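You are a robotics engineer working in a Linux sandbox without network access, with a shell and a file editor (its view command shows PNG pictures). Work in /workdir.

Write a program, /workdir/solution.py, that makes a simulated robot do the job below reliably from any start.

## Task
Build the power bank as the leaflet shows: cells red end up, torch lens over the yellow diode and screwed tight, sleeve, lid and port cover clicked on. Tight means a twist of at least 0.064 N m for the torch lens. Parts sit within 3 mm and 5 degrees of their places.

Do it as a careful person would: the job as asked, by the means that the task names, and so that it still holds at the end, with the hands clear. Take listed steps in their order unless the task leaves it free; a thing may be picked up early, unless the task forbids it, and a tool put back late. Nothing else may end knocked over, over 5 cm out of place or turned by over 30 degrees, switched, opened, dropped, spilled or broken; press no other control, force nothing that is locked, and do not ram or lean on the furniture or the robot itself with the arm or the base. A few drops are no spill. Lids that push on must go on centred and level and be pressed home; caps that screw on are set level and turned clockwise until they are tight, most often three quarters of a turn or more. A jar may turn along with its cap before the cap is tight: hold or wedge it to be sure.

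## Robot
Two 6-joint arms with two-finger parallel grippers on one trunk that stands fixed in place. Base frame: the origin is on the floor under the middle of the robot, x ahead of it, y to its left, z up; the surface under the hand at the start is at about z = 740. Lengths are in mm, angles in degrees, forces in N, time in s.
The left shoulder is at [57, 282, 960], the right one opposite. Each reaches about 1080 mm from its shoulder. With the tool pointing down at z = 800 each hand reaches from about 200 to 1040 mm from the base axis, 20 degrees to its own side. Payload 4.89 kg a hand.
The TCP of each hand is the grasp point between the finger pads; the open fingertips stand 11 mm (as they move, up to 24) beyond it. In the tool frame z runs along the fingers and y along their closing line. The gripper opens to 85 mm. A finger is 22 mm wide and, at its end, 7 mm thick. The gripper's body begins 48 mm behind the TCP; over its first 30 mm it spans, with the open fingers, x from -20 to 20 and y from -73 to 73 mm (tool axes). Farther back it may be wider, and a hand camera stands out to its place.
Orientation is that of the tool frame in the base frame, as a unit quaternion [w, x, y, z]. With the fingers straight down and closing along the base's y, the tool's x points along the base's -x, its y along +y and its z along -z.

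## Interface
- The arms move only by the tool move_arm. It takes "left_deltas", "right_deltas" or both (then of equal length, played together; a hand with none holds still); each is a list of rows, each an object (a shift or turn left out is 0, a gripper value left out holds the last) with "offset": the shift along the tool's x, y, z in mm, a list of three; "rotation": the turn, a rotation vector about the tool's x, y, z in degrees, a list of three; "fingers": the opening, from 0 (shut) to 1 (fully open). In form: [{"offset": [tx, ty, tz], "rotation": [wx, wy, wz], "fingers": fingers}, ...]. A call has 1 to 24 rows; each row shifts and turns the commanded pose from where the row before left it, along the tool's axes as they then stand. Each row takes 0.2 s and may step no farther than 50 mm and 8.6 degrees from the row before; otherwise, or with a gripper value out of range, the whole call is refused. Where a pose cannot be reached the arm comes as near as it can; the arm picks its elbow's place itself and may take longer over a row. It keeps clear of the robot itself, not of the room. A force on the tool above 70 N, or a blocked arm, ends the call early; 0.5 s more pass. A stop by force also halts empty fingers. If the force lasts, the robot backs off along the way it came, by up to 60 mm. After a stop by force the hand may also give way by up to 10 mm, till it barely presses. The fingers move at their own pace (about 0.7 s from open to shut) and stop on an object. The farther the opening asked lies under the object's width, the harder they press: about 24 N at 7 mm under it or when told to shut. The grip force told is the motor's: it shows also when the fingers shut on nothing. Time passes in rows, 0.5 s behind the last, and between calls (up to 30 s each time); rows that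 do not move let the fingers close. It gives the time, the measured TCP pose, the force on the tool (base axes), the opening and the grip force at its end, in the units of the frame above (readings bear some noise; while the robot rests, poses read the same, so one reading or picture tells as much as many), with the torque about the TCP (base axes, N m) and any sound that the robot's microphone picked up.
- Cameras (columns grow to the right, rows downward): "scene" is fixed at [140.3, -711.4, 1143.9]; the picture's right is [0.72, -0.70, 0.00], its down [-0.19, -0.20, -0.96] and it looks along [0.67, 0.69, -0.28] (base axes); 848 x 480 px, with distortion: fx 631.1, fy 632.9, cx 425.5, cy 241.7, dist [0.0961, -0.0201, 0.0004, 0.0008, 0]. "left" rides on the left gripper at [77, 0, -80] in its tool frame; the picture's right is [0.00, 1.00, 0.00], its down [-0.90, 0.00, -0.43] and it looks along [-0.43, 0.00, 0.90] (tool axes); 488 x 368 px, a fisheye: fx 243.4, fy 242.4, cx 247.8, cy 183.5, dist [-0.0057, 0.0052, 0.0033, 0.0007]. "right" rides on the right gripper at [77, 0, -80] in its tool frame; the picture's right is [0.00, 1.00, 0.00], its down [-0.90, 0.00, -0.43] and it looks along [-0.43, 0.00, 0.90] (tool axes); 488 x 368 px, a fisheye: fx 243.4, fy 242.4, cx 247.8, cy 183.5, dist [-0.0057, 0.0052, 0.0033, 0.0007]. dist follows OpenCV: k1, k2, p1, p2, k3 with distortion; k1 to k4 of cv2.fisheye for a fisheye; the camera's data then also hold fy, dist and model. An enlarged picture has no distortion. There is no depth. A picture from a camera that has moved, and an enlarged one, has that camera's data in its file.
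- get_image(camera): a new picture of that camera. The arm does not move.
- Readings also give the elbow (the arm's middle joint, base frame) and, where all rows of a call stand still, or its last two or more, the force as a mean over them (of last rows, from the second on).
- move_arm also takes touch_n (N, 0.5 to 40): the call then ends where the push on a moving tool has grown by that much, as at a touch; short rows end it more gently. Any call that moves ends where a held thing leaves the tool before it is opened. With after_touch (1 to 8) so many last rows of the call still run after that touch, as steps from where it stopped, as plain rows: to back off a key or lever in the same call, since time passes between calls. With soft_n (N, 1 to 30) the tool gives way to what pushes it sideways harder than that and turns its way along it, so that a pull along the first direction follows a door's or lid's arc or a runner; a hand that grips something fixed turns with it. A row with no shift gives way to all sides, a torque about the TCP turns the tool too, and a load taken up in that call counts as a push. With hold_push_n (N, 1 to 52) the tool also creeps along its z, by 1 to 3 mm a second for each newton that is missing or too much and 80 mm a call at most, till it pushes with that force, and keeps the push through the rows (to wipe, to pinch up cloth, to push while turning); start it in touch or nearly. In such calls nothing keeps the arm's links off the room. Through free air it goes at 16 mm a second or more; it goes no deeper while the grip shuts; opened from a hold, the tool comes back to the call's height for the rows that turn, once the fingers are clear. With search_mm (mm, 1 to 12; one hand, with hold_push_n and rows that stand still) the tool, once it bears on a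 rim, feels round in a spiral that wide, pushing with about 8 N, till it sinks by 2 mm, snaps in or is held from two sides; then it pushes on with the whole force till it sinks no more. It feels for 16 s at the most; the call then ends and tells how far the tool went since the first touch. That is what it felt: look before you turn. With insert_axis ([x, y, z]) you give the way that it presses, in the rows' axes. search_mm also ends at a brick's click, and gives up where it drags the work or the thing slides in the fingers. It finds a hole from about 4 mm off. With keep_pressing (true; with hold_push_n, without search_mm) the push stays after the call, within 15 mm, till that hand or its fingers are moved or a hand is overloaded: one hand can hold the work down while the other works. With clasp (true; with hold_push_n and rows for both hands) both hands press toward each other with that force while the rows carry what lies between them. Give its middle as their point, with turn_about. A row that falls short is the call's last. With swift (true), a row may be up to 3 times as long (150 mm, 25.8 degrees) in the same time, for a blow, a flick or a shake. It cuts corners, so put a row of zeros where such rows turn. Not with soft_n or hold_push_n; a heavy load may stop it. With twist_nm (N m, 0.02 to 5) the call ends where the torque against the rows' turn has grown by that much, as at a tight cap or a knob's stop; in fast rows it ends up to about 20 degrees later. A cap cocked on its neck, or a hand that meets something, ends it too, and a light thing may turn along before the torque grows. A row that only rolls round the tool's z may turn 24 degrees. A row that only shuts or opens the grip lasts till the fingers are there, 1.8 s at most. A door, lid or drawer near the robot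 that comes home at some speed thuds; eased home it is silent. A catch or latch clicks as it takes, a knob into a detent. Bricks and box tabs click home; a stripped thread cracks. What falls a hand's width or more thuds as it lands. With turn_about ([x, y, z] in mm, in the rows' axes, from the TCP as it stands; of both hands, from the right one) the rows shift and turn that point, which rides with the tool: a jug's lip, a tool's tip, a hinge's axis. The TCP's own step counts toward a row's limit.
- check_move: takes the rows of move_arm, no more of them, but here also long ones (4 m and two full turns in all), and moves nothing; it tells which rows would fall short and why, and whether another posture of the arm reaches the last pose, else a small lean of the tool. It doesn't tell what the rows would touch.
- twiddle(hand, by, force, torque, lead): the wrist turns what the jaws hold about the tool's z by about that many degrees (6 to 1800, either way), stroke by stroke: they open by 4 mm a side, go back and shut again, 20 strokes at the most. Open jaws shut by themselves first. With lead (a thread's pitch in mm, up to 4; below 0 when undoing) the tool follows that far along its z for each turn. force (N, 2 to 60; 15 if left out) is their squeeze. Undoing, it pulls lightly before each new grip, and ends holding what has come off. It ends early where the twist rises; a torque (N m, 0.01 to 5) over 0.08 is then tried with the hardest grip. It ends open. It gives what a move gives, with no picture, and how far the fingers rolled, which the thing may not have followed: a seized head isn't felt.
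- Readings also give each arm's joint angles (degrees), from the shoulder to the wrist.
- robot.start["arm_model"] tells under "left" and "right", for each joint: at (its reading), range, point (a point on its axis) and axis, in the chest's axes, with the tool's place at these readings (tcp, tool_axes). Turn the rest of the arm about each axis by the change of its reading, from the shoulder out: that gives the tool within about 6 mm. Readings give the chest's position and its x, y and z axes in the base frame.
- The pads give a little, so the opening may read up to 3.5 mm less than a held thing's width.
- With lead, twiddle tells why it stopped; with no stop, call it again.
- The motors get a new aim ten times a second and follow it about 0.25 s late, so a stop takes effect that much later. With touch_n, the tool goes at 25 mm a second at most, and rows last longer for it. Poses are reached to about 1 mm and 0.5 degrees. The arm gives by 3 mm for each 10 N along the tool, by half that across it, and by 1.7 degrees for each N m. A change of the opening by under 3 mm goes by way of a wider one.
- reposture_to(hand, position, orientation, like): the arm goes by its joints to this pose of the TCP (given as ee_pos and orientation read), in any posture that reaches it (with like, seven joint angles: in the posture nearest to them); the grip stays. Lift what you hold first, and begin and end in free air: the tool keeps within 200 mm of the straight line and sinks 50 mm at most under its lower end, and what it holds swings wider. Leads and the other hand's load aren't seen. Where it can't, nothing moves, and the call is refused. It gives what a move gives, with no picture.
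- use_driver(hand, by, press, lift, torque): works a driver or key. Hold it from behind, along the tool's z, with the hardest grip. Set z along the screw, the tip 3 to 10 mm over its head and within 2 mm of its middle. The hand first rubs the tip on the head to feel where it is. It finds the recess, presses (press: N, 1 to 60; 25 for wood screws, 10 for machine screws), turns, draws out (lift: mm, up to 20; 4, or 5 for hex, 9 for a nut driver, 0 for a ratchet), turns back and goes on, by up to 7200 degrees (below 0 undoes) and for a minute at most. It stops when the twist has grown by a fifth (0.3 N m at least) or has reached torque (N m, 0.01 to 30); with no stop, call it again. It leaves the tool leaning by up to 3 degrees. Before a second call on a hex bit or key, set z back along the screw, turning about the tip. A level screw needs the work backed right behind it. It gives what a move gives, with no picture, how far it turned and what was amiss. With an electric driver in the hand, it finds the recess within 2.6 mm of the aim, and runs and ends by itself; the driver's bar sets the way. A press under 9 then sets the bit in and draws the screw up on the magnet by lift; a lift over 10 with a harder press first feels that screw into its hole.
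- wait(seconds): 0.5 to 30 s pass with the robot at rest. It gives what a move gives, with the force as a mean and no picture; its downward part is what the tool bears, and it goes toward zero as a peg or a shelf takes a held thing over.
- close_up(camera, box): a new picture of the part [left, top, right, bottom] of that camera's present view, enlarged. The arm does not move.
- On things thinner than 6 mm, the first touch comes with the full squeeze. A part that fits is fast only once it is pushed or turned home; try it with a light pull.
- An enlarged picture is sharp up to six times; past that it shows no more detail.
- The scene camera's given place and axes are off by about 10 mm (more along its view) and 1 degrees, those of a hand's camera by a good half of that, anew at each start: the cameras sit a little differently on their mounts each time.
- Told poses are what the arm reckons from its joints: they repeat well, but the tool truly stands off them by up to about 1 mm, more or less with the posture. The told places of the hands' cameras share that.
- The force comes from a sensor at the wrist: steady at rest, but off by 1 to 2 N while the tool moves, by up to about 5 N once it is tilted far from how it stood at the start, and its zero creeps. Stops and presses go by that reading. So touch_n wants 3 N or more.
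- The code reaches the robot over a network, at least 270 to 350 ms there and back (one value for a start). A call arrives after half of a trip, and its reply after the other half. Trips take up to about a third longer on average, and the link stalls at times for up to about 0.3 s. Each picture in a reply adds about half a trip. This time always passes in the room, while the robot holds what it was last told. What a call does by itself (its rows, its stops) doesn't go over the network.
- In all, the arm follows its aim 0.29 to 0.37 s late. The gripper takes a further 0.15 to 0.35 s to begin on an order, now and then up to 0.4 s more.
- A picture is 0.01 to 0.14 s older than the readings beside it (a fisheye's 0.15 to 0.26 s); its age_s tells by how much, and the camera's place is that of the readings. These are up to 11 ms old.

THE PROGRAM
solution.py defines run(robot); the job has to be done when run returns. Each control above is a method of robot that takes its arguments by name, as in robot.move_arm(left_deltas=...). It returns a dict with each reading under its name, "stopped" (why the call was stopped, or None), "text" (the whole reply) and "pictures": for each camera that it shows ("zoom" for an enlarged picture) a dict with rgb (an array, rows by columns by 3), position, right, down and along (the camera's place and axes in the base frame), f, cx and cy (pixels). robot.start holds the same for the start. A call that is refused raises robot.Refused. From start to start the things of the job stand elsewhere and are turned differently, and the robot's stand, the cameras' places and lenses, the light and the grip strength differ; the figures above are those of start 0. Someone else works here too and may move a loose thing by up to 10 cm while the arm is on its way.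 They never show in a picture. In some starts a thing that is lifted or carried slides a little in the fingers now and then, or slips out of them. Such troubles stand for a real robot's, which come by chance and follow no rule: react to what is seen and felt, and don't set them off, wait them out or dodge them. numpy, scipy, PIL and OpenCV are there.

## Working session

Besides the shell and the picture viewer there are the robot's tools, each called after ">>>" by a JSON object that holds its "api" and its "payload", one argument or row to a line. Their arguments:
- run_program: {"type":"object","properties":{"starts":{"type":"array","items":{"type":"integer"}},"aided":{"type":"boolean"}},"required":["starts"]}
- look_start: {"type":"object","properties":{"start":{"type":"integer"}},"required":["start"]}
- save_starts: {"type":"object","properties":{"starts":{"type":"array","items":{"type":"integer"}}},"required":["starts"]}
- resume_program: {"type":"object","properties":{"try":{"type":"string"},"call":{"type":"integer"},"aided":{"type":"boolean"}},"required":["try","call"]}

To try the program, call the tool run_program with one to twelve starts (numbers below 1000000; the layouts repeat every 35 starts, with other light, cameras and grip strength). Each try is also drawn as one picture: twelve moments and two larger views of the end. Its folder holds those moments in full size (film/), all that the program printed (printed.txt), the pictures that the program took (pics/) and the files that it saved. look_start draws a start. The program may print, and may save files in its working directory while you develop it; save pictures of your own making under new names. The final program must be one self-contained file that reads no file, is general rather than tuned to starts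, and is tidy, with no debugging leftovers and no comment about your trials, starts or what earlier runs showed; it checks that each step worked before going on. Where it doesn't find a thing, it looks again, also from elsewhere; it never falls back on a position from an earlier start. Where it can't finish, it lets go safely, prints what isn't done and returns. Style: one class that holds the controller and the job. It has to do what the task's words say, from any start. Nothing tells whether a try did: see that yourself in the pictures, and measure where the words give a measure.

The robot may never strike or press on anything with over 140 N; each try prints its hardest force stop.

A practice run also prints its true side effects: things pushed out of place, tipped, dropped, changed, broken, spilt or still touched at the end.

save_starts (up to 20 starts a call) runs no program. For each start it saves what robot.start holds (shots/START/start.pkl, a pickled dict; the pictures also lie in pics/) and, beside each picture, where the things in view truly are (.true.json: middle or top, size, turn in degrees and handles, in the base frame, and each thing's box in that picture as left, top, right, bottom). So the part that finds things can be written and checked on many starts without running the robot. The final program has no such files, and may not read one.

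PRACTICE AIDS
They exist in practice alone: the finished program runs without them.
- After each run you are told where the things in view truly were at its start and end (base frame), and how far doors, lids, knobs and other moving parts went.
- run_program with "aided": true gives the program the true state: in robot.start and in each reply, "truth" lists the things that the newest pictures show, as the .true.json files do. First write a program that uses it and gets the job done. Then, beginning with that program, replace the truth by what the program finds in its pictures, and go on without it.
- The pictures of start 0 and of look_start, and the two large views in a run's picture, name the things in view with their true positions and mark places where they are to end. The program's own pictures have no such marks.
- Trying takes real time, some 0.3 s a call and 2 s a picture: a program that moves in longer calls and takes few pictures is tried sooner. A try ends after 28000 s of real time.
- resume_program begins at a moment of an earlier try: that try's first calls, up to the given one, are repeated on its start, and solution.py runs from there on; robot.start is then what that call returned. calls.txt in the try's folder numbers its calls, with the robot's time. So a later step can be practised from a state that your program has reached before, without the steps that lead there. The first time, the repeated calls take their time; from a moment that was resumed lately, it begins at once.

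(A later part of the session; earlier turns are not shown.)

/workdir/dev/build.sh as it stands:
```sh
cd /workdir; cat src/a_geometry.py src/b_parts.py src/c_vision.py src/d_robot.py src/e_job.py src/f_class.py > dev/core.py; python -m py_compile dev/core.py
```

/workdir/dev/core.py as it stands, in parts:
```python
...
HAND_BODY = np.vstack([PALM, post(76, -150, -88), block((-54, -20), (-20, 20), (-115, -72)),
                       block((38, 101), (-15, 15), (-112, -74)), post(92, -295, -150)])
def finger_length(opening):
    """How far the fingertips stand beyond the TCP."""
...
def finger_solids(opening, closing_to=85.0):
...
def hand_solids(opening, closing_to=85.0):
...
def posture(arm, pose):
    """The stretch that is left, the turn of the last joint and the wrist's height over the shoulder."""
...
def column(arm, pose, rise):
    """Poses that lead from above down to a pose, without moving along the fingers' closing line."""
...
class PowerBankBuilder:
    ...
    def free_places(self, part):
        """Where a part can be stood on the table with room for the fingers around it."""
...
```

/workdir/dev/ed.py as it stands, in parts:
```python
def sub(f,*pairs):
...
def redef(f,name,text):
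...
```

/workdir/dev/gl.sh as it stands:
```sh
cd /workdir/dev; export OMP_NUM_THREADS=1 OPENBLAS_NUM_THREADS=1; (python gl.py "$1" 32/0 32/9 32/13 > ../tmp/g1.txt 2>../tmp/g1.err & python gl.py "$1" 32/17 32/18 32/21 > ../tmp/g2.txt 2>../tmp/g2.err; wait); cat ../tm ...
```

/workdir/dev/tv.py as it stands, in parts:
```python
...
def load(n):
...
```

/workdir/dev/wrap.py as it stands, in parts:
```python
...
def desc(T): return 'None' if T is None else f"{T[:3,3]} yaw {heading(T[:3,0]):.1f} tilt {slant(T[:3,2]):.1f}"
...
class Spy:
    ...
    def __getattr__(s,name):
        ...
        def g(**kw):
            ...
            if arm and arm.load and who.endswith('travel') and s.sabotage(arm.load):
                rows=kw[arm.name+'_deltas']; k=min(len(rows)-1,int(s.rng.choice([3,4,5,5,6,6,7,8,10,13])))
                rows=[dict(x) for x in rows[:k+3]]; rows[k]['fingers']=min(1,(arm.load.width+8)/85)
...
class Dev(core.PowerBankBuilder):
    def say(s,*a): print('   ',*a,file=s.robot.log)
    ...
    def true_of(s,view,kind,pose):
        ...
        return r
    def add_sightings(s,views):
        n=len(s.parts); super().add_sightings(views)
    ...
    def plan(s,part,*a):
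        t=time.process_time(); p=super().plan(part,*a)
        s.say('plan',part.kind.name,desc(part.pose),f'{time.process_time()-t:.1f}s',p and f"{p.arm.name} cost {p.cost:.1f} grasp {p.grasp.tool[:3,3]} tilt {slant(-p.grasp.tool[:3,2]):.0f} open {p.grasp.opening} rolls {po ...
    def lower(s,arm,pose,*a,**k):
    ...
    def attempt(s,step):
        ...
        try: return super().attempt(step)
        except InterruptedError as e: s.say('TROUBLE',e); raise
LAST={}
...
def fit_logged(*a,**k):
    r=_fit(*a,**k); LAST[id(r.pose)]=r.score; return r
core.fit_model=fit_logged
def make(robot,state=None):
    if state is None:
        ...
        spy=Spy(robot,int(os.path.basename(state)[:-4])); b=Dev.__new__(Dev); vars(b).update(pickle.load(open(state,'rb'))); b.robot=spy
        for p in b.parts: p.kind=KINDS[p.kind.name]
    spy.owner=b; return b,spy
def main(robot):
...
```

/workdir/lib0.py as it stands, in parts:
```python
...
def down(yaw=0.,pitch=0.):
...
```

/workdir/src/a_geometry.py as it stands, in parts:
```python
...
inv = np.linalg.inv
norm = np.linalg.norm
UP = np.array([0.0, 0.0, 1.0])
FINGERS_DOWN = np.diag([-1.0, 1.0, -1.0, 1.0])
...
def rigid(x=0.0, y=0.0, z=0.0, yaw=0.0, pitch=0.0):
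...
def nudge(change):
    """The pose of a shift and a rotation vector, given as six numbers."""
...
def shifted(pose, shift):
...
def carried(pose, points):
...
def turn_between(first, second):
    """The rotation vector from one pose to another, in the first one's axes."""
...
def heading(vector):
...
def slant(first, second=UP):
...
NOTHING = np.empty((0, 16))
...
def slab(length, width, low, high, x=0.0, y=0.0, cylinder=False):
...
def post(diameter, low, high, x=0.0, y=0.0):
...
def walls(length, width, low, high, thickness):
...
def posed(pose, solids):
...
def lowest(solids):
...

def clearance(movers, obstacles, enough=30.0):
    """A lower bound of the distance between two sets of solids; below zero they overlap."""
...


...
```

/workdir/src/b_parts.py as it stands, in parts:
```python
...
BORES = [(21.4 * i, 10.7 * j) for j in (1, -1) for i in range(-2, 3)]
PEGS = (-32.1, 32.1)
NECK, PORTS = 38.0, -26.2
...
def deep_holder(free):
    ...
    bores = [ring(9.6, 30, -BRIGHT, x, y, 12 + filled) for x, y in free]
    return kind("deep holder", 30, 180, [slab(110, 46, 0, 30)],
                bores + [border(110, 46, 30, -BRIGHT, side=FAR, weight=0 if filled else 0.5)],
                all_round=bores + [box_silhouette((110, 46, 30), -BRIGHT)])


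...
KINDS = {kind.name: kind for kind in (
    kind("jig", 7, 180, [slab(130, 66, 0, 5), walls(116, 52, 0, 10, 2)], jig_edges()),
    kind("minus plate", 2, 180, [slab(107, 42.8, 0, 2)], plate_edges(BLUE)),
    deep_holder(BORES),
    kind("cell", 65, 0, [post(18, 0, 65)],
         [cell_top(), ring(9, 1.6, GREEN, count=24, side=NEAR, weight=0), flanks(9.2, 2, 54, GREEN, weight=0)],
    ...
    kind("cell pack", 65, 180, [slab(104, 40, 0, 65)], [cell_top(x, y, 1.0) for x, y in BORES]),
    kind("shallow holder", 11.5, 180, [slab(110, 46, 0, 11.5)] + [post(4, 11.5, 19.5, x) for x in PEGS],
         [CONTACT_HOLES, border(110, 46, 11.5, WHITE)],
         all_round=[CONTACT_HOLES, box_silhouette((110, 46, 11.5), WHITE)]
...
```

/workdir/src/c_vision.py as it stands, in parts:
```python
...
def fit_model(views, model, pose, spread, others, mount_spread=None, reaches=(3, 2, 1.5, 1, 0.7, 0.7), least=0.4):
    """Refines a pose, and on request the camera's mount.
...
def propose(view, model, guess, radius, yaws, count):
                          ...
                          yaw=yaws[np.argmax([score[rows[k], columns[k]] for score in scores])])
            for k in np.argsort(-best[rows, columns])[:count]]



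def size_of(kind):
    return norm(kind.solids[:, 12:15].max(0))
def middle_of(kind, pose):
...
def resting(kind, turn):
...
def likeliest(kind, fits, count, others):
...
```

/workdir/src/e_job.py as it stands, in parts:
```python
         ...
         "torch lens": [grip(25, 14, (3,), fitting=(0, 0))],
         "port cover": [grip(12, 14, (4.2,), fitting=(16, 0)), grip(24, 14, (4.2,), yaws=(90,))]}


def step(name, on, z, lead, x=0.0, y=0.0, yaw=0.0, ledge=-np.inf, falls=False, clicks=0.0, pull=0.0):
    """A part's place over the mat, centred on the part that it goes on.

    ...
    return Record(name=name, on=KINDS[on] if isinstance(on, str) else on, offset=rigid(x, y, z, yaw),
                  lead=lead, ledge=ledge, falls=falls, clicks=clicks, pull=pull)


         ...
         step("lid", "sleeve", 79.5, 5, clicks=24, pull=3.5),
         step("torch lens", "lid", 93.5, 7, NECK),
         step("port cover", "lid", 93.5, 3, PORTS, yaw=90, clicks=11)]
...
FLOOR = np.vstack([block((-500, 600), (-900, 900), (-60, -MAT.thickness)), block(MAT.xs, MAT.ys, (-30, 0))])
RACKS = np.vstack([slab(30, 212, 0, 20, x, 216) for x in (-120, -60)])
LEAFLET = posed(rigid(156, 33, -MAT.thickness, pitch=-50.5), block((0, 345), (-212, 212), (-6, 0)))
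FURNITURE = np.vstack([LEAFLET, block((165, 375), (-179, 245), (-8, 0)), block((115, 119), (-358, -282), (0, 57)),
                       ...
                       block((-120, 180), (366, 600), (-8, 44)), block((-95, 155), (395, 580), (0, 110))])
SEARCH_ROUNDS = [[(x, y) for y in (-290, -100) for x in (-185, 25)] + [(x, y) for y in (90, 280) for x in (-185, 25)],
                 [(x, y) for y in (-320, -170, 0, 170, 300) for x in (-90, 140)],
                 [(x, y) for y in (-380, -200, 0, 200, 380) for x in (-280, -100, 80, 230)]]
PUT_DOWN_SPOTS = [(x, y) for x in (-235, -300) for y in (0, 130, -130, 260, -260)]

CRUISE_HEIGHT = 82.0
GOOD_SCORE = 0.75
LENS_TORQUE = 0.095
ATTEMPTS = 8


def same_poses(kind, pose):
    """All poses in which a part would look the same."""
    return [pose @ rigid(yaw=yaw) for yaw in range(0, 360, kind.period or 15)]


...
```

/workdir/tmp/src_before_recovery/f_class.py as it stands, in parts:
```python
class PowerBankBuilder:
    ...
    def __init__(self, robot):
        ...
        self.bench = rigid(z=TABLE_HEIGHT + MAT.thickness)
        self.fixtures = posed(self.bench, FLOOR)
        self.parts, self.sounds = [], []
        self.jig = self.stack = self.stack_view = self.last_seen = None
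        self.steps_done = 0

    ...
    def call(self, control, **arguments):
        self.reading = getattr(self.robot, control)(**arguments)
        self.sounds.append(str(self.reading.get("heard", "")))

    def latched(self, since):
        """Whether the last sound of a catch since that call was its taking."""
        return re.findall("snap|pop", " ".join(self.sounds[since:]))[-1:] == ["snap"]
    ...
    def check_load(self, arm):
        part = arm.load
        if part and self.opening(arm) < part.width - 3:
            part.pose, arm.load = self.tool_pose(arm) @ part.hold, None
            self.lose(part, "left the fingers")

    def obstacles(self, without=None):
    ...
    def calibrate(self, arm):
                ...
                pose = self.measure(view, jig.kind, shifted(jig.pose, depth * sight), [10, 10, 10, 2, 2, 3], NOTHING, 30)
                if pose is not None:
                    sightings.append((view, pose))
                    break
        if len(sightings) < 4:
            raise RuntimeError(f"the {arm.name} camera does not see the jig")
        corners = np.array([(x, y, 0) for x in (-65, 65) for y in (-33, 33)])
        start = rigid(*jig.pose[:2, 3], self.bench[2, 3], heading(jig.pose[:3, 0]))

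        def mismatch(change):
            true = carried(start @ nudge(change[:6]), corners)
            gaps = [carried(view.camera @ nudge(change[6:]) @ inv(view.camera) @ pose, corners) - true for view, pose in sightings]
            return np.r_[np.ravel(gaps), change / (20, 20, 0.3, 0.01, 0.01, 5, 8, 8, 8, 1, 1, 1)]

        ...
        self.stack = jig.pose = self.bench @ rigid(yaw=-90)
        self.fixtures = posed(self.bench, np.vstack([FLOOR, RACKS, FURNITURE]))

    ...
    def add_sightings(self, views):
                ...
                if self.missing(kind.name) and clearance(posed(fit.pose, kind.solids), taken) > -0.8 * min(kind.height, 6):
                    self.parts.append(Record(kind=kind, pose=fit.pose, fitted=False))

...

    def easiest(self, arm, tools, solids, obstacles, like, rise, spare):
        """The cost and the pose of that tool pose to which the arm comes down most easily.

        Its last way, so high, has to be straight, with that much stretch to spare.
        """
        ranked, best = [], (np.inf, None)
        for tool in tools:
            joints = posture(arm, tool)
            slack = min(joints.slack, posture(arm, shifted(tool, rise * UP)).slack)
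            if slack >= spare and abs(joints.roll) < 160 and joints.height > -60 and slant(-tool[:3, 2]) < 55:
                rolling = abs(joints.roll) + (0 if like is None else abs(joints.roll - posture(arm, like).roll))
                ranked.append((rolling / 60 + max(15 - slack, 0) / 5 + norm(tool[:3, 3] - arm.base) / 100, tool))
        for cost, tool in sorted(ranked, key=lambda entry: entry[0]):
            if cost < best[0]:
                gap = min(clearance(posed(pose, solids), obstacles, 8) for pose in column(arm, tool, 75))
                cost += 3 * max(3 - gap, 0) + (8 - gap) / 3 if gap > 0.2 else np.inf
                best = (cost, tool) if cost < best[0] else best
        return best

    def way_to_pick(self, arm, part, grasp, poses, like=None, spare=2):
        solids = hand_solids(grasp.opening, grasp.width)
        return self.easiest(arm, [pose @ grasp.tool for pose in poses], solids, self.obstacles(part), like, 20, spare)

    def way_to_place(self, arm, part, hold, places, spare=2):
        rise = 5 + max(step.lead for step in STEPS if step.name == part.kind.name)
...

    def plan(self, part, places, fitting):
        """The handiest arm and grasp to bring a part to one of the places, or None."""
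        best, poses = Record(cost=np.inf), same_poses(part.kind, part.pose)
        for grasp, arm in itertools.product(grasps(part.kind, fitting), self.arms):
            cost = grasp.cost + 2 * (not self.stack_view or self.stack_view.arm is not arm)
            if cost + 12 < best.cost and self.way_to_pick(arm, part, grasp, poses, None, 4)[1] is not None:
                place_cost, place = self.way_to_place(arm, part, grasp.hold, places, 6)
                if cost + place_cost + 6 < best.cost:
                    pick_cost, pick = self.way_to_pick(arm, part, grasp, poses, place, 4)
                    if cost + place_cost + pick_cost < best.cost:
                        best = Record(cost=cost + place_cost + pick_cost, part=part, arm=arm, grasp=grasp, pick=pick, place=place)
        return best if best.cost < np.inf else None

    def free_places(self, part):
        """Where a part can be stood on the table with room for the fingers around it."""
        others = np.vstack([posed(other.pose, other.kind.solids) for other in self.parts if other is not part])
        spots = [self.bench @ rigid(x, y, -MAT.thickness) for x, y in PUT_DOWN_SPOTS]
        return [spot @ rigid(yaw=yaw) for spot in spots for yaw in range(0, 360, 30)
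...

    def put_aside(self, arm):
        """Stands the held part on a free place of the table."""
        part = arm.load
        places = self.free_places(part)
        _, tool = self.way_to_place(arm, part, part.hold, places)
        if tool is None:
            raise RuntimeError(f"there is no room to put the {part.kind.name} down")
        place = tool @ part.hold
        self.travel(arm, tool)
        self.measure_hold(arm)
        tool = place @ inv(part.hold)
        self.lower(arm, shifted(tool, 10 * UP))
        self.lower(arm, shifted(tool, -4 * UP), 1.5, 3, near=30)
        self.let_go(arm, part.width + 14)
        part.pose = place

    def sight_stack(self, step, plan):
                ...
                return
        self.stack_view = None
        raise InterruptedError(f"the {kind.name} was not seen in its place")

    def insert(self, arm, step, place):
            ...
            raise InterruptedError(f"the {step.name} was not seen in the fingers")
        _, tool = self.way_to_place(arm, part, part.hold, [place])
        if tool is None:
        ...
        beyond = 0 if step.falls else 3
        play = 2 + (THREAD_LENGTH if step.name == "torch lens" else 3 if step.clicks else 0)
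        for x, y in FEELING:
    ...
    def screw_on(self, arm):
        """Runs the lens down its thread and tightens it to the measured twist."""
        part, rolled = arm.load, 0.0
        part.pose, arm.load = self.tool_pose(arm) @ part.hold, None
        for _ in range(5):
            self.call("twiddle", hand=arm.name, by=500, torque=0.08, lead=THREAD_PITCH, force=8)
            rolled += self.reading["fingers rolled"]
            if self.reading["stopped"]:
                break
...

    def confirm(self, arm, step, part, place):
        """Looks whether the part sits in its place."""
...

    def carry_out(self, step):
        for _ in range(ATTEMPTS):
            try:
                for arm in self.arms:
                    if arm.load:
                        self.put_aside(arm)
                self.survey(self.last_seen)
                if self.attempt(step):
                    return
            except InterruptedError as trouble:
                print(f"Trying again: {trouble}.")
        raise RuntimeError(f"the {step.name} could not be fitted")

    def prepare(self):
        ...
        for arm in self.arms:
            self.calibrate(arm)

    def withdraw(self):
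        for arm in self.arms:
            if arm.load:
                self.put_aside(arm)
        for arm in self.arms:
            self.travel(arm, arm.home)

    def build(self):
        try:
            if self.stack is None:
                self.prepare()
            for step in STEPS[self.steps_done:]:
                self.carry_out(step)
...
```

```bash
cd /workdir; cp -r src tmp/src_mid_recovery; cat > tmp/e1.py <<'E'
import sys; sys.path.insert(0,'/workdir/dev')
from ed import *
sub('b_parts.py',
'''    return kind("deep holder", 30, 180, [slab(110, 46, 0, 30)],
''','''    webs = [slab(110, 2, 0, 30)] + [slab(2, 46, 0, 30, x + 10.7) for x, _ in BORES[:4]]
    return kind("deep holder", 30, 180, [walls(110, 46, 0, 30, 2)] + webs,
''',
'''[slab(110, 46, 0, 11.5)] + [post(4, 11.5, 19.5, x) for x in PEGS],
''','''
         [walls(110, 46, 0, 11.5, 2), slab(110, 46, 9.5, 11.5)] + [post(4, 11.5, 19.5, x) for x in PEGS],
''','11.5, 180, \n','11.5, 180,\n')
sub('c_vision.py','''for k in np.argsort(-best[rows, columns])[:count]]



''','''for k in np.argsort(-best[rows, columns])[:count]]


''')
redef('e_job.py','grip','''
def grip(width, top, tips, span=0.0, fitting=(-1, -1), base=rigid()):
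    """A way to take a part: between faces that far apart and that high, up to span beside their middle.

    tips are the heights of the fingertips, in order of preference. fitting is the hand's greatest tilt and
    shift for fitting the part; without it the grip only serves to move the part. The fingers come down
    the z of the base, a frame in the part's own, and close along its y.
    """
    return Record(width=width, top=top, tips=tips, span=span, fitting=fitting, base=base)
''')
sub('e_job.py','grip(24, 14, (4.2,), yaws=(90,))','grip(24, 14, (4.2,), base=rigid(yaw=90))',
'''RACKS = np.vstack([slab(30, 212, 0, 20, x, 216) for x in (-120, -60)])
''','''RACK = np.vstack([walls(30, 212, 0, 20, 5)] + [slab(30, 22, 0, 20, y=y) for y in (-63, -21, 21, 63)]
                 + [slab(30, 12, 0, 20, y=y) for y in (-100, 100)])
STANDS = np.vstack([posed(rigid(x, 216), RACK) for x in (-120, -60)]
                   + [slab(length, 6, 0, 8, x, y + side * apart) for side in (-1, 1)
                      for length, x, y, apart in ((34, -105, -155, 40), (34, -23, -295, 45), (30, 60, -155, 42))])
''',
'''SEARCH_ROUNDS = [[(x, y) for y in (-290, -100) for x in (-185, 25)] + [(x, y) for y in (90, 280) for x in (-185, 25)],
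                 [(x, y) for y in (-320, -170, 0, 170, 300) for x in (-90, 140)],
                 [(x, y) for y in (-380, -200, 0, 200, 380) for x in (-280, -100, 80, 230)]]
PUT_DOWN_SPOTS = [(x, y) for x in (-235, -300) for y in (0, 130, -130, 260, -260)]
''','''PUT_DOWN_SPOTS = [(x, y) for x in (-235, -300) for y in (0, 130, -130, 260, -260)]

# Where the cameras look, and by how much the hand is turned for it

SURVEYS = [[(x, y, 0) for y in (-290, -100, 90, 280) for x in (-185, 25)],
           [(x, y, 50) for y in (-320, -170, 0, 170, 300) for x in (-140, 40)]]
SEARCH = [(x, y, turn) for turn in (0, 60, -60) for y in (200, 380, 0, -200, -380) for x in (-90, 100, -300)]
FAR_SEARCH = [(-280, y, turn) for turn in (0, 60) for y in (580, -580)]
''',
'GOOD_SCORE = 0.75\n','GOOD_SCORE, FAIR_SCORE, FAINT_SCORE = 0.75, 0.68, 0.5\n','ATTEMPTS = 8','ATTEMPTS = 14',
'''

def same_poses(''','''
UPRIGHT, UPSIDE_DOWN = [rigid()], [rigid(pitch=180)]
ON_END = [rigid(pitch=pitch) for pitch in (90, -90)]
ON_SIDE = [nudge([0, 0, 0, roll, 0, 0]) for roll in (90, -90)]
LEANING = [rigid(pitch=45) @ rigid(yaw=yaw) for yaw in (0, 90, 180, 270)]


def same_poses(''')
redef('e_job.py','misfit','''
def sits(kind, pose, place, above=2.7):
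    """Whether a part is in its place, its underside at most that much too high or too low."""
    error = inv(place) @ nearest(same_poses(kind, pose), place)
    half = kind.solids[:, 12:14].max(0)
    corners = np.array([(x * half[0], y * half[1], 0) for x in (-1, 1) for y in (-1, 1)])
    turn = norm(turn_between(np.eye(4), error)) if kind.period else slant(error[:3, 2])
    return norm(middle_of(kind, error)[:2]) < 2.7 and abs(carried(error, corners)[:, 2]).max() < above and turn < 4


def fallen_grips(kind, turn):
    """Ways to take a part that lies turned that way."""
    length, width, top = abs(turn[:3, :3]) @ (*2 * kind.solids[:, 12:14].max(0), kind.height)
    base, tip = rigid(z=kind.height / 2) @ inv(turn) @ rigid(z=-top / 2), max(top / 2 - 7, top - 30)
    return [grip(across, top, (tip, tip + 2.5), max(along / 2 - 12, 4), base=base @ rigid(yaw=yaw))
            for yaw, along, across in ((0, length, width), (90, width, length)) if across < 76]
''')
redef('e_job.py','grasps','''
def grasps(part, fitting):
    """Poses of the tool in a part's frame for fitting it or for only moving it, the handiest first.

    A hand that leans reaches farther; the part then settles square between the fingers.
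    """
    kind, up, found = part.kind, part.pose[2, :3], []
    grips = GRIPS[kind.name] * (slant(up) < 60) + [grip for turn in ON_END + ON_SIDE + UPSIDE_DOWN
                                                   if slant(up, turn[2, :3]) < 60 for grip in fallen_grips(kind, turn)]
    for grip in grips:
        steepest, farthest = grip.fitting if fitting else (48, grip.span)
        shifts = np.linspace(-grip.span, grip.span, 7) if grip.span else [0]
        yaws = (0, 180) if kind.period == 360 or slant(grip.base[:3, 2]) > 1 else (0,)
        for tilt, lean, shift, (rank, tip), spare, yaw in itertools.product(
                range(-48, 49, 8), (0,) if fitting else (0, -7, 7), shifts, enumerate(grip.tips), (16, 8), yaws):
            sag = (grip.width + spare + 16) / 2 * np.sin(np.radians(abs(lean)))
            if abs(tilt) > steepest or abs(shift) > farthest or lean and (not kind.period or tip + 1.7 * sag > grip.top - 3):
                continue
            middle = grip.base @ rigid(z=tip + sag + 11 * np.sin(np.radians(abs(tilt))), yaw=yaw) @ rigid(shift) @ FINGERS_DOWN
            hand = rigid(pitch=tilt) @ rigid(z=-finger_length(grip.width))
            cost = abs(tilt) / 2.5 + 1.5 * abs(lean) + abs(shift) / 4 + (shift / 15) ** 2 + 3 * rank + (16 - spare) / 2
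            found.append(Record(tool=middle @ nudge([0, 0, 0, lean, 0, 0]) @ hand, hold=inv(middle @ hand), cost=cost,
                                width=grip.width, opening=min(grip.width + spare, 85), scrapes=grip.top < 3 and tip > 0))
    return sorted(found, key=lambda grasp: grasp.cost)
''')
F='f_class.py'
sub(F,'''        self.fixtures = posed(self.bench, FLOOR)
        self.parts, self.sounds = [], []
''','''        self.fixtures = NOTHING
        self.parts, self.sounds, self.failed_grips = [], [], []
''',
'''            part.pose, arm.load = self.tool_pose(arm) @ part.hold, None
            self.lose(part, "left the fingers")
''','''            part.pose, arm.load = shifted(part.pose, (self.tool_pose(arm)[:3, 3] - part.pose[:3, 3]) / 2), None
            self.lose(part, "left the fingers")
''',
'self.fixtures = posed(self.bench, np.vstack([FLOOR, RACKS, FURNITURE]))','self.fixtures = posed(self.bench, np.vstack([STANDS, FURNITURE]))',
'Record(kind=kind, pose=fit.pose, fitted=False)','Record(kind=kind, pose=fit.pose, model=None, fitted=False)')
redef(F,'obstacles','''
    def things(self, without=None):
        """The solids of what stands on the bench."""
        held = [arm.load for arm in self.arms] + [without]
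        return np.vstack([self.fixtures] + [posed(part.pose, part.kind.solids) for part in self.parts
                                            if not any(part is other for other in held)])

    def obstacles(self, without=None):
        return np.vstack([posed(self.bench, FLOOR), self.things(without)])
''')
redef(F,'missing','''
    # Finding the parts

    def missing(self, name):
        return sum(step.name == name for step in STEPS) - sum(part.kind.name == name for part in self.parts)

    def loose(self, kind):
        return [part for part in self.parts if part.kind is kind and not part.fitted]
''')
redef(F,'survey','''
    def overlook(self, x, y, turn):
        """A wide view of the bench around a point."""
        middle = self.bench @ rigid(x, y)
        view = self.visit(self.nearest_arm(middle[:3, 3]), middle[:3, 3], 330, 165, turn)
        view.middle = middle
        return view

    def survey(self):
        for spots in SURVEYS:
            if any(self.missing(name) for name in GRIPS):
                self.add_sightings([self.overlook(*spot) for spot in spots])

    def levelled(self, kind, pose):
        """The pose at rest on the ground, if a part is that near to it. Round parts get their x turned down."""
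        if not kind.period and 30 < slant(pose[:3, 2]) < 170:
            pose = pose @ rigid(yaw=heading(-pose[2, :3]))
        turn = max(UPRIGHT + ON_END + ON_SIDE + UPSIDE_DOWN, key=lambda turn: turn[2, :3] @ pose[2, :3])
        middle, tilt = middle_of(kind, pose), np.radians(slant(turn[2, :3], pose[2, :3]))
        level = rigid(*middle[:2], self.ground(middle), heading((pose @ inv(turn))[:3, 0])) @ resting(kind, turn)
        return level if np.hypot(norm(middle_of(kind, level) - middle), size_of(kind) * tilt) < 3 else pose

    def inspect(self, arm, part):
        """Looks from several sides how a part lies, any way up; tells whether it is about where it was thought to be."""
        kind, others, middle = part.kind, self.things(part), middle_of(part.kind, part.pose)
        sides = ((-100, 0, 10), (-50, -5, 20), (0, -5, 20), (50, -5, 20), (100, 0, 10))
        views = [self.visit(arm, middle, 220, max(size_of(kind) + 30, 60), *side) for side in sides]
        fit = best_fit(views, kind, rigid(*middle[:2], max(self.ground(middle), middle[2] - 20)), others)
        if not fit or fit.score < FAIR_SCORE:
            return False
        part.pose, part.model = self.levelled(kind, fit.pose), fit.model
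        return True

    def search(self, kind, spots):
        """Looks over spots of the bench for a missing part, and closely at whatever resembles it."""
        inspected = []
        for spot in spots:
            view, others = self.overlook(*spot), self.things()
            fits = glimpses(view, kind, [shifted(view.middle, height * UP) for height in (0, 25, 70)], 160, others)
            for fit in likeliest(kind, [fit for fit in fits if self.above_ground(kind, fit.pose)], 2, others):
                part, middle = Record(kind=kind, pose=fit.pose, fitted=False), middle_of(kind, fit.pose)
                if fit.score > FAINT_SCORE and all(norm(middle - other) > 15 for other in inspected):
                    inspected.append(middle)
                    if self.inspect(self.nearest_arm(middle), part):
                        self.parts.append(part)
                        return

    def above_ground(self, kind, pose):
        return lowest(posed(pose, kind.solids)) > self.ground(middle_of(kind, pose)) - 16

    def retrieve(self, kind):
        """Looks for a part that was just lost; when no other one is left, all over the bench."""
        if self.last_seen is not None and self.missing(kind.name):
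            x, y, _ = carried(inv(self.bench), self.last_seen)
            self.search(kind, [(x, y, turn) for turn in (0, 60, -60)])
        self.last_seen = None
        if not self.loose(kind):
            self.search(kind, SEARCH + FAR_SEARCH)
        if not self.loose(kind):
            raise RuntimeError(f"the {kind.name} was not found")
''')
redef(F,'easiest','''
    def easiest(self, arm, tools, solids, obstacles, like, rise, spare):
        """The cost and the pose of that tool pose to which the arm comes down most easily.

        Its last way, so high, has to be straight, with that much stretch to spare.
        """
        ranked, best = [], (np.inf, None)
        for tool in tools[tools[:, 2, 2] < -np.cos(np.radians(STEEPEST_TILT))]:
            joints = posture(arm, tool)
            slack = min(joints.slack, posture(arm, shifted(tool, rise * UP)).slack)
            if slack >= spare and abs(joints.roll) < 160 and joints.height > -60:
                rolling = abs(joints.roll) + (0 if like is None else abs(joints.roll - posture(arm, like).roll))
                failures = sum(norm(tool[:3, 3] - failed[:3, 3]) < 10 and abs(tool[:3, 1] @ failed[:3, 1]) > 0.94
                               for failed in self.failed_grips)
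                ranked.append((rolling / 60 + max(15 - slack, 0) / 5 + norm(tool[:3, 3] - arm.base) / 100 + 8 * failures, tool))
        for cost, tool in sorted(ranked, key=lambda entry: entry[0]):
            if cost < best[0]:
                way = np.vstack([posed(pose, solids) for pose in column(arm, tool, 75)])
                gap = clearance(way, obstacles, 8)
                cost += 3 * max(3 - gap, 0) + (8 - gap) / 3 if gap > 0.2 else np.inf
                best = (cost, tool) if cost < best[0] else best
        return best
''')
redef(F,'way_to_pick','''
    def way_to_pick(self, arm, part, grasp, poses, like=None, spare=2):
        solids = hand_solids(grasp.opening, grasp.width)
        return self.easiest(arm, np.array(poses) @ grasp.tool, solids, self.obstacles(part), like, 20, spare)
''')
redef(F,'way_to_place','''
    def way_to_place(self, arm, part, grasp, places, fitting, spare=2):
        rise = 5 + fitting * max(step.lead for step in STEPS if step.name == part.kind.name)
        solids = HAND_BODY if fitting else np.vstack([HAND_BODY, posed(rigid(z=-3.5), finger_solids(grasp.width, grasp.width))])
        return self.easiest(arm, np.array(places) @ inv(grasp.hold), solids, self.obstacles(part), arm.aim, rise, spare)
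''')
redef(F,'plan','''
    def plan(self, part, places, fitting):
        """The handiest arm and grasp to bring a part to one of the places, or None."""
        best, poses = Record(cost=np.inf), same_poses(part.kind, part.pose)
        if not part.kind.period and 30 < slant(part.pose[:3, 2]) < 150:
            poses = [part.pose @ rigid(yaw=yaw) for yaw in ((0, 180) if slant(part.pose[:3, 2]) < 60 else (0,))]
        for grasp, arm in itertools.product(grasps(part, fitting), self.arms):
            cost = grasp.cost + 2 * (not self.stack_view or self.stack_view.arm is not arm)
            if (cost + 12 < best.cost and self.way_to_pick(arm, part, grasp, poses, None, 4)[1] is not None
                    and clearance(hand_solids(grasp.width + 2, grasp.width + 2), posed(grasp.hold, part.kind.solids)) > 0):
                place_cost, place = self.way_to_place(arm, part, grasp, places, fitting, 6)
                if cost + place_cost + 6 < best.cost:
                    pick_cost, pick = self.way_to_pick(arm, part, grasp, poses, place, 4)
                    if cost + place_cost + pick_cost < best.cost:
                        best = Record(cost=cost + place_cost + pick_cost, part=part, arm=arm, grasp=grasp, pick=pick, place=place)
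        return best if best.cost < np.inf else None
''')
redef(F,'free_places','''
    def places_aside(self, kind):
        """Lists of places on the table with room for the fingers; those in which the part ends nearer to upright first."""
        others = np.vstack([posed(part.pose, part.kind.solids) for part in self.parts])
        spots = [self.bench @ rigid(x, y, -MAT.thickness) for x, y in PUT_DOWN_SPOTS]
        spots = [spot for spot in spots if clearance(posed(spot, post(2 * size_of(kind) + 30, 0, 80)), others) > 0]
        ways = [UPRIGHT] + [LEANING] * (kind.height < 20) + [ON_END, ON_SIDE + UPSIDE_DOWN]
        return [[spot @ rigid(yaw=yaw) @ resting(kind, turn) for turn in turns for spot in spots[:3] for yaw in range(0, 360, 30)]
                for turns in ways if spots]
''')
redef(F,'pick','''
    def glance(self, arm, part):
        """Tells whether one picture shows the part where it was thought to be, and corrects its pose."""
        kind = part.kind
        view = self.look(arm, middle_of(kind, part.pose), size_of(kind) + 18)
        if part.model:
            fit = fit_model([view], part.model, part.pose, [0.5] * 6, self.things(part), reaches=(2, 1.5, 1, 1))
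            poses = [self.levelled(kind, fit.pose)] * (fit.score > FAIR_SCORE)
        else:
            poses = [fit.pose for fit in self.detect(view, kind, part.pose, 12, self.obstacles(part), 2)]
        part.pose = next(iter(poses), part.pose)
        return bool(poses)

    def pick(self, plan):
        """Looks at the part once more and takes it."""
        arm, part, grasp = plan.arm, plan.part, plan.grasp
        self.travel(arm, plan.pick, grasp.opening)
        in_sight = self.glance(arm, part)
        if not in_sight and not self.inspect(arm, part):
            self.lose(part, "was not where it had been seen")
        part.pose = nearest(same_poses(part.kind, part.pose), plan.pick @ inv(grasp.tool))
        _, tool = self.way_to_pick(arm, part, grasp, [part.pose])
        if tool is None:
            raise InterruptedError(f"the {part.kind.name} needs another grasp")
        if not in_sight:
            self.travel(arm, tool, grasp.opening)
        self.failed_grips.append(tool)
        if not self.lower(arm, shifted(tool, -2 * grasp.scrapes * UP), near=2 + 2 * grasp.scrapes):
            self.lose(part, "could not be reached")
        self.grip(arm, 0)
        if abs(self.opening(arm) - grasp.width) > 3:
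            self.let_go(arm, max(grasp.opening, self.opening(arm) + 8))
            self.lose(part, "was not caught")
        self.failed_grips.pop()
        arm.load, part.hold, part.width, part.model = part, grasp.hold, grasp.width, None
''')
redef(F,'put_aside','''
    def put_aside(self, arm):
        """Puts the held part on a free place of the table, as near to upright as the hand can turn it."""
        part = arm.load
        tools = (self.way_to_place(arm, part, part, places, False)[1] for places in self.places_aside(part.kind))
        tool = next((tool for tool in tools if tool is not None), None)
        if tool is None:
            raise RuntimeError(f"there is no room to put the {part.kind.name} down")
        place = tool @ part.hold
        self.travel(arm, tool)
        self.lower(arm, shifted(tool, 10 * UP))
        self.lower(arm, shifted(tool, -8 * UP), 1.5, 3, near=30)
        self.let_go(arm, part.width + 14)
        part.pose = place
''')
sub(F,'''        self.stack_view = None
        raise InterruptedError(f"the {kind.name} was not seen in its place")''','''        self.stack_view, self.last_seen = None, top
        raise InterruptedError(f"the {kind.name} was not seen in its place")''',
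'self.way_to_place(arm, part, part.hold, [place])','self.way_to_place(arm, part, part, [place], True)',
'''            if pose is not None:
                error = misfit(kind, pose, place)
                part.pose = pose
                if error.beside < 2.7 and error.above < 2.7 and error.turn < 4:
                    part.fitted = True
                    return
            if turn:
                view = self.visit(arm, top, 190, 85, turn)
        if pose is None:
            self.lose(part, "was not seen in its place")
        raise InterruptedError(f"the {step.name} does not sit right")
''','''            if pose is not None and sits(kind, pose, place):
                part.pose = pose
                return
            if turn:
                view = self.visit(arm, top, 190, 85, turn)
        self.lose(part, "was not seen to sit right")
''','def confirm(self, arm, step, part, place):','def confirm(self, arm, part, place):',
'''        part, rolled = arm.load, 0.0
''','''        part = arm.load
''','''            rolled += self.reading["fingers rolled"]
''','')
redef(F,'attempt','''
    def fasten(self, arm, step, since):
        """Clicks or screws the held part on where its step says so, and lets go of it."""
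        width = arm.load.width
        if step.clicks:
            self.click_home(arm, step, since)
        if step.screws:
            self.screw_on(arm)
        self.let_go(arm, width + 12)

    def fit(self, step, plan):
        arm, part = plan.arm, plan.part
        self.sight_stack(step, plan)
        self.pick(plan)
        place = nearest(same_poses(part.kind, self.stack @ step.offset), plan.place @ part.hold)
        self.travel(arm, place @ inv(part.hold))
        since, self.stack_view = len(self.sounds), None
        self.insert(arm, step, place)
        self.fasten(arm, step, since)
        part.pose = place
        self.confirm(arm, part, place)
        part.fitted = True

    def adopt(self, step, part, places):
        """Finishes a step whose part has turned out to be in its place already."""
        self.stack_view = None
        if step.clicks or step.screws:
            plan = self.plan(part, places, True)
            if not plan:
                raise RuntimeError(f"the {step.name} cannot be gripped in its place")
            self.pick(plan)
            self.fasten(plan.arm, step, len(self.sounds))
        part.fitted = True

    def rearrange(self, kind, parts):
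        """Moves one of the parts to where it can be taken better."""
        plan = next(filter(None, (self.plan(part, places, False) for places in self.places_aside(kind) for part in parts)), None)
        if not plan:
            raise RuntimeError(f"the {kind.name} cannot be gripped where it lies")
        self.pick(plan)
        self.put_aside(plan.arm)

    def attempt(self, step):
        """Fits the step's part, or else makes it easier to fit; tells whether the step is done."""
        kind = KINDS[step.name]
        places = same_poses(kind, self.stack @ step.offset)
        loose = sorted(self.loose(kind), key=lambda part: norm(part.pose[:3, 3] - self.stack[:3, 3]))
        on_stack = [part for part in loose if clearance(posed(part.pose, kind.solids), posed(self.stack, OVER_THE_JIG)) < 0]
        for part in on_stack:
            if sits(kind, part.pose, places[0], 5 if step.clicks or step.screws else 2.7):
                self.adopt(step, part, places)
                return True
        handy = [part for part in loose if not on_stack and (kind.period or slant(part.pose[:3, 2]) < 8)]
        plan = next(filter(None, (self.plan(part, places, True) for part in handy)), None)
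        if plan:
            self.fit(step, plan)
        else:
            self.rearrange(kind, on_stack or loose)
        return bool(plan)

    def empty_hands(self):
        for arm in self.arms:
            if arm.load:
                self.put_aside(arm)
''')
redef(F,'carry_out','''
    def carry_out(self, step):
        self.failed_grips = []
        for _ in range(ATTEMPTS):
            try:
                self.empty_hands()
                self.retrieve(KINDS[step.name])
                if self.attempt(step):
                    return
            except InterruptedError as trouble:
                print(f"Trying again: {trouble}.")
        raise RuntimeError(f"the {step.name} could not be fitted")
''')
sub(F,'''            self.calibrate(arm)

''','''            self.calibrate(arm)
        self.survey()

''','''(THREAD_LENGTH if step.name == "torch lens" else 3 if step.clicks else 0)''','(THREAD_LENGTH if step.screws else 3 if step.clicks else 0)',
'''        self.reading = getattr(self.robot, control)(**arguments)
''','''        try:
            self.reading = getattr(self.robot, control)(**arguments)
        except self.robot.Refused as refusal:
            raise InterruptedError(f"{control} was refused ({refusal})") from refusal
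''')
redef(F,'withdraw','''
    def withdraw(self):
        """Puts down what the hands hold and takes them clear of the bench."""
        for _ in range(3):
            try:
                self.empty_hands()
                for arm in self.arms:
                    self.travel(arm, arm.home)
                return
            except (RuntimeError, InterruptedError) as trouble:
                print(f"While withdrawing: {trouble}.")
''')
sub('e_job.py','falls=False, clicks=0.0, pull=0.0):','falls=False, clicks=0.0, pull=0.0, screws=False):',
'falls=falls, clicks=clicks, pull=pull)','falls=falls, clicks=clicks, pull=pull, screws=screws)','"lid", 93.5, 7, NECK)','"lid", 93.5, 7, NECK, screws=True)',
'PUT_DOWN_SPOTS = ','OVER_THE_JIG = slab(112, 48, 0, 200)\nPUT_DOWN_SPOTS = ','CRUISE_HEIGHT = 82.0\n','CRUISE_HEIGHT = 82.0\nSTEEPEST_TILT = 55.0\n')
s=open('/workdir/src/c_vision.py').read()
s+='''

def best_fit(views, kind, ground, others):
    """How a part that lies any way up near the middle of the ground fits several pictures at once, or None.

    A round part may be rocking, so for its score it may shift a little from picture to picture.
    """
    starts = likeliest(kind, [fit for view in views for fit in glimpses(view, kind, [ground], 25, others)], 12, others)
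    fits = [fit_freely(views, kind, start.model, start.pose, others, (8, 6, 4, 3, 2, 1.5, 1, 1)) for start in starts]
    for fit in likeliest(kind, fits, 1, others):
        if not kind.period and 80 < slant(fit.pose[:3, 2]) < 100:
            singles = [fit_model([view], fit.model, fit.pose, [2, 2, 0.3, 1, 1, 0.001], others, reaches=(4, 3, 2, 1.5, 1, 1))
                       for view in views]
            fit.score = max(fit.score, np.median([single.score for single in singles]) - 0.05)
        return fit


'''
open('/workdir/src/c_vision.py','w').write(s)
E
python tmp/e1.py && sh dev/build.sh && grep -n "RACKS\|SEARCH_ROUNDS\|free_places\|misfit" dev/*.py | grep -v "^dev/core"; tail -c 200 src/a_geometry.py | cat -A | tail -3; for f in src/*; do tail -n 3 $f | cat -A | cut -c1-40; echo --; done
```

```text
dev/gl.py:9:    b=builder(run); T=list({tuple(t['centre']):t for y in z for t in y['truth']}.values()); sol=[posed(b.bench,np.vstack([RACKS,FURNITURE])),posed(b.jig.pose,b.jig.kind.solids)]
dev/lay.py:10:    b.bench=rigid(865+off[0],-45+off[1],748); b.stack=b.bench@rigid(yaw=-90); b.fixtures=posed(b.bench,np.vstack([FLOOR,RACKS,FURNITURE])); b.parts=[Record(kind=KINDS['jig'],pose=b.stack,fitted=True)]
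dev/mode.py:12:        plan=b.plan(part,same_poses(kind,b.stack@step.offset),True) or b.plan(part,b.free_places(part),False)
dev/mode_stats.py:12:        plan=b.plan(part,same_poses(kind,b.stack@step.offset),True) or b.plan(part,b.free_places(part),False)
dev/sv.py:8:        b.stack=b.bench@rigid(yaw=-90); b.jig=Record(kind=KINDS['jig'],pose=b.stack,fitted=True); b.parts=[b.jig]; b.fixtures=posed(b.bench,np.vstack([FLOOR,RACKS,FURNITURE])); return b
dev/sv.py:11:    b.jig.kind=KINDS['jig']; b.parts=[b.jig]; b.fixtures=posed(b.bench,np.vstack([FLOOR,RACKS,FURNITURE])); return b
dev/sv.py:25:            p=next(filter(None,(b.plan(q,b.free_places(q),False) for q in loose)),None)
dev/sv.py:35:    for v,(x,y) in zip(V,SEARCH_ROUNDS[0]): v.middle=b.bench@rigid(x,y)
    return ((enter < leave) & ((solids[:, 15] == 0) | (off_axis < 1))).any(1)$
$
$
    return ((enter < leave) & ((solids[:
$
$
--
         all_round=[box_silhouette((33.8
)}$
$
--
        return fit$
$
$
--
            reached.append(after)$
        start = end$
    return rows, reached$
--
            found.append(Record(tool=mid
                                width=gr
    return sorted(found, key=lambda gras
--
$
def run(robot):$
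    PowerBankBuilder(robot).build()$
--
```

```bash
cd /workdir; printf '\n\n' >> src/d_robot.py; printf '\n\n' >> src/e_job.py; sh dev/build.sh; echo "b.build()" > dev/mode.py; cd dev
sed -i 's/np.vstack(\[FLOOR,RACKS,FURNITURE\])/np.vstack([STANDS,FURNITURE])/; s/np.vstack(\[RACKS,FURNITURE\])/np.vstack([STANDS,FURNITURE])/; s/SEARCH_ROUNDS\[0\]/[s[:2] for s in SURVEYS[0]]/' sv.py lay.py gl.py
python - <<'E'
s=open('sv.py').read()
s=s.replace("p=next(filter(None,(b.plan(q,b.free_places(q),False) for q in loose)),None)","p=next(filter(None,(b.plan(q,pl,False) for pl in b.places_aside(kind) for q in loose)),None)")
s=s.replace("b.parts=[b.jig]; b.fixtures","b.parts=[b.jig]; b.failed_grips=[]; b.fixtures")
open('sv.py','w').write(s)
s=open('wrap.py').read()
s=s.replace("rng.choice([3,4,5,5,6,6,7,8,10,13])","rng.choice([1,2,2,3,3,4,5,7])")
s=s.replace("    def add_sightings(s,views):","""    def inspect(s,arm,part):
        before=part.pose; t=time.process_time(); others=s.things(part); r=super().inspect(arm,part); f=LASTFIT[0]
        pickle.dump(('inspect',s.robot.pics-5,part.kind.name,before,others,part.pose if r else None),open('fits.stream','ab'))
        s.say('INSPECT',part.kind.name,'pics',s.robot.pics-5,'from',middle_of(part.kind,before),'->',r,f and f"{desc(f.pose)} sc {f.score:.2f} vis {f.visible:.2f} {'all' if f.model is part.kind.all_round else 'top'}",r and desc(part.pose),s.true_of(Record(truth=s.robot.truth),part.kind,part.pose),f'{time.process_time()-t:.0f}s'); return r
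    def glance(s,arm,part):
        before=part.pose; r=super().glance(arm,part)
        if part.model or not r: s.say('glance',r,'moved',middle_of(part.kind,part.pose)-middle_of(part.kind,before),turn_between(before,part.pose),'sc',round(LAST['score'],2),s.true_of(Record(truth=s.robot.truth),part.kind,part.pose))
        return r
    def search(s,kind,spots):
        s.say('SEARCH',kind.name,len(spots),np.round(spots[0])); super().search(kind,spots); s.say('SEARCH END missing',s.missing(kind.name))
    def add_sightings(s,views):""")
s=s.replace("LAST[id(r.pose)]=r.score; return r","LAST[id(r.pose)]=LAST['score']=r.score; return r")
s=s.replace("def make(robot","LASTFIT=[None]; _best=core.best_fit\ndef best_logged(*a):\n    LASTFIT[0]=_best(*a); return LASTFIT[0]\ncore.best_fit=best_logged\ndef make(robot")
s=s.replace("p=super().plan(part,*a)\n        s.say('plan',","p=super().plan(part,*a)\n        s.say('plan','fit' if a[1] else f'aside{slant(a[0][0][:3,2]):.0f}',")
s=s.replace("p.kind=KINDS[p.kind.name]","\n            p.kind=KINDS[p.kind.name]")
s=s.replace("        except InterruptedError as e: s.say('TROUBLE',e); raise","        except (InterruptedError,RuntimeError) as e: s.say('TROUBLE',e); raise")
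open('wrap.py','w').write(s)
E
export OMP_NUM_THREADS=1; time (python lay.py $(seq 0 17) > ../tmp/l1.txt 2>&1 & python lay.py $(seq 18 34) > ../tmp/l2.txt 2>&1; wait); cat ../tmp/l1.txt ../tmp/l2.txt | cut -c1-200 | grep -v "^==" | head -60
```

```text
Traceback (most recent call last):
  File "/workdir/dev/lay.py", line 22, in <module>
    print('==',s); dry(layout(s))
                   ~~~^^^^^^^^^^^
  File "/workdir/dev/sv.py", line 23, in dry
    t=time.time(); p=next(filter(None,(b.plan(q,same_poses(kind,b.stack@step.offset),True) for q in loose)),None); part=p.part if p else loose[0]
                     ~~~~^^^^^^^^^^^^^^^^^^^^^^^^^^^^^^^^^^^^^^^^^^^^^^^^^^^^^^^^^^^^^^^^^^^^^^^^^^^^^^^^^^^^^^^^
  File "/workdir/dev/sv.py", line 23, in <genexpr>
    t=time.time(); p=next(filter(None,(b.plan(q,same_poses(kind,b.stack@step.offset),True) for q in loose)),None); part=p.part if p else loose[0]
                                       ~~~~~~^^^^^^^^^^^^^^^^^^^^^^^^^^^^^^^^^^^^^^^^^^^^^
  File "/workdir/dev/core.py", line 1122, in plan
    for grasp, arm in itertools.product(grasps(part, fitting), self.arms):
                                        ~~~~~~^^^^^^^^^^^^^^^
  File "/workdir/dev/core.py", line 735, in grasps
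    grips = GRIPS[kind.name] * (slant(up) < 60) + [grip for turn in ON_END + ON_SIDE + UPSIDE_DOWN
            ~~~~~~~~~~~~~~~~~^~~~~~~~~~~~~~~~~~
TypeError: can't multiply sequence by non-int of type 'numpy.bool'
Traceback (most recent call last):
  File "/workdir/dev/lay.py", line 22, in <module>
    print('==',s); dry(layout(s))
                   ~~~^^^^^^^^^^^
  File "/workdir/dev/sv.py", line 23, in dry
    t=time.time(); p=next(filter(None,(b.plan(q,same_poses(kind,b.stack@step.offset),True) for q in loose)),None); part=p.part if p else loose[0]
                     ~~~~^^^^^^^^^^^^^^^^^^^^^^^^^^^^^^^^^^^^^^^^^^^^^^^^^^^^^^^^^^^^^^^^^^^^^^^^^^^^^^^^^^^^^^^^
  File "/workdir/dev/sv.py", line 23, in <genexpr>
    t=time.time(); p=next(filter(None,(b.plan(q,same_poses(kind,b.stack@step.offset),True) for q in loose)),None); part=p.part if p else loose[0]
                                       ~~~~~~^^^^^^^^^^^^^^^^^^^^^^^^^^^^^^^^^^^^^^^^^^^^^
  File "/workdir/dev/core.py", line 1122, in plan
    for grasp, arm in itertools.product(grasps(part, fitting), self.arms):
                                        ~~~~~~^^^^^^^^^^^^^^^
  File "/workdir/dev/core.py", line 735, in grasps
    grips = GRIPS[kind.name] * (slant(up) < 60) + [grip for turn in ON_END + ON_SIDE + UPSIDE_DOWN
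            ~~~~~~~~~~~~~~~~~^~~~~~~~~~~~~~~~~~
TypeError: can't multiply sequence by non-int of type 'numpy.bool'
real	0m0.587s
user	0m0.793s
sys	0m0.148s
```

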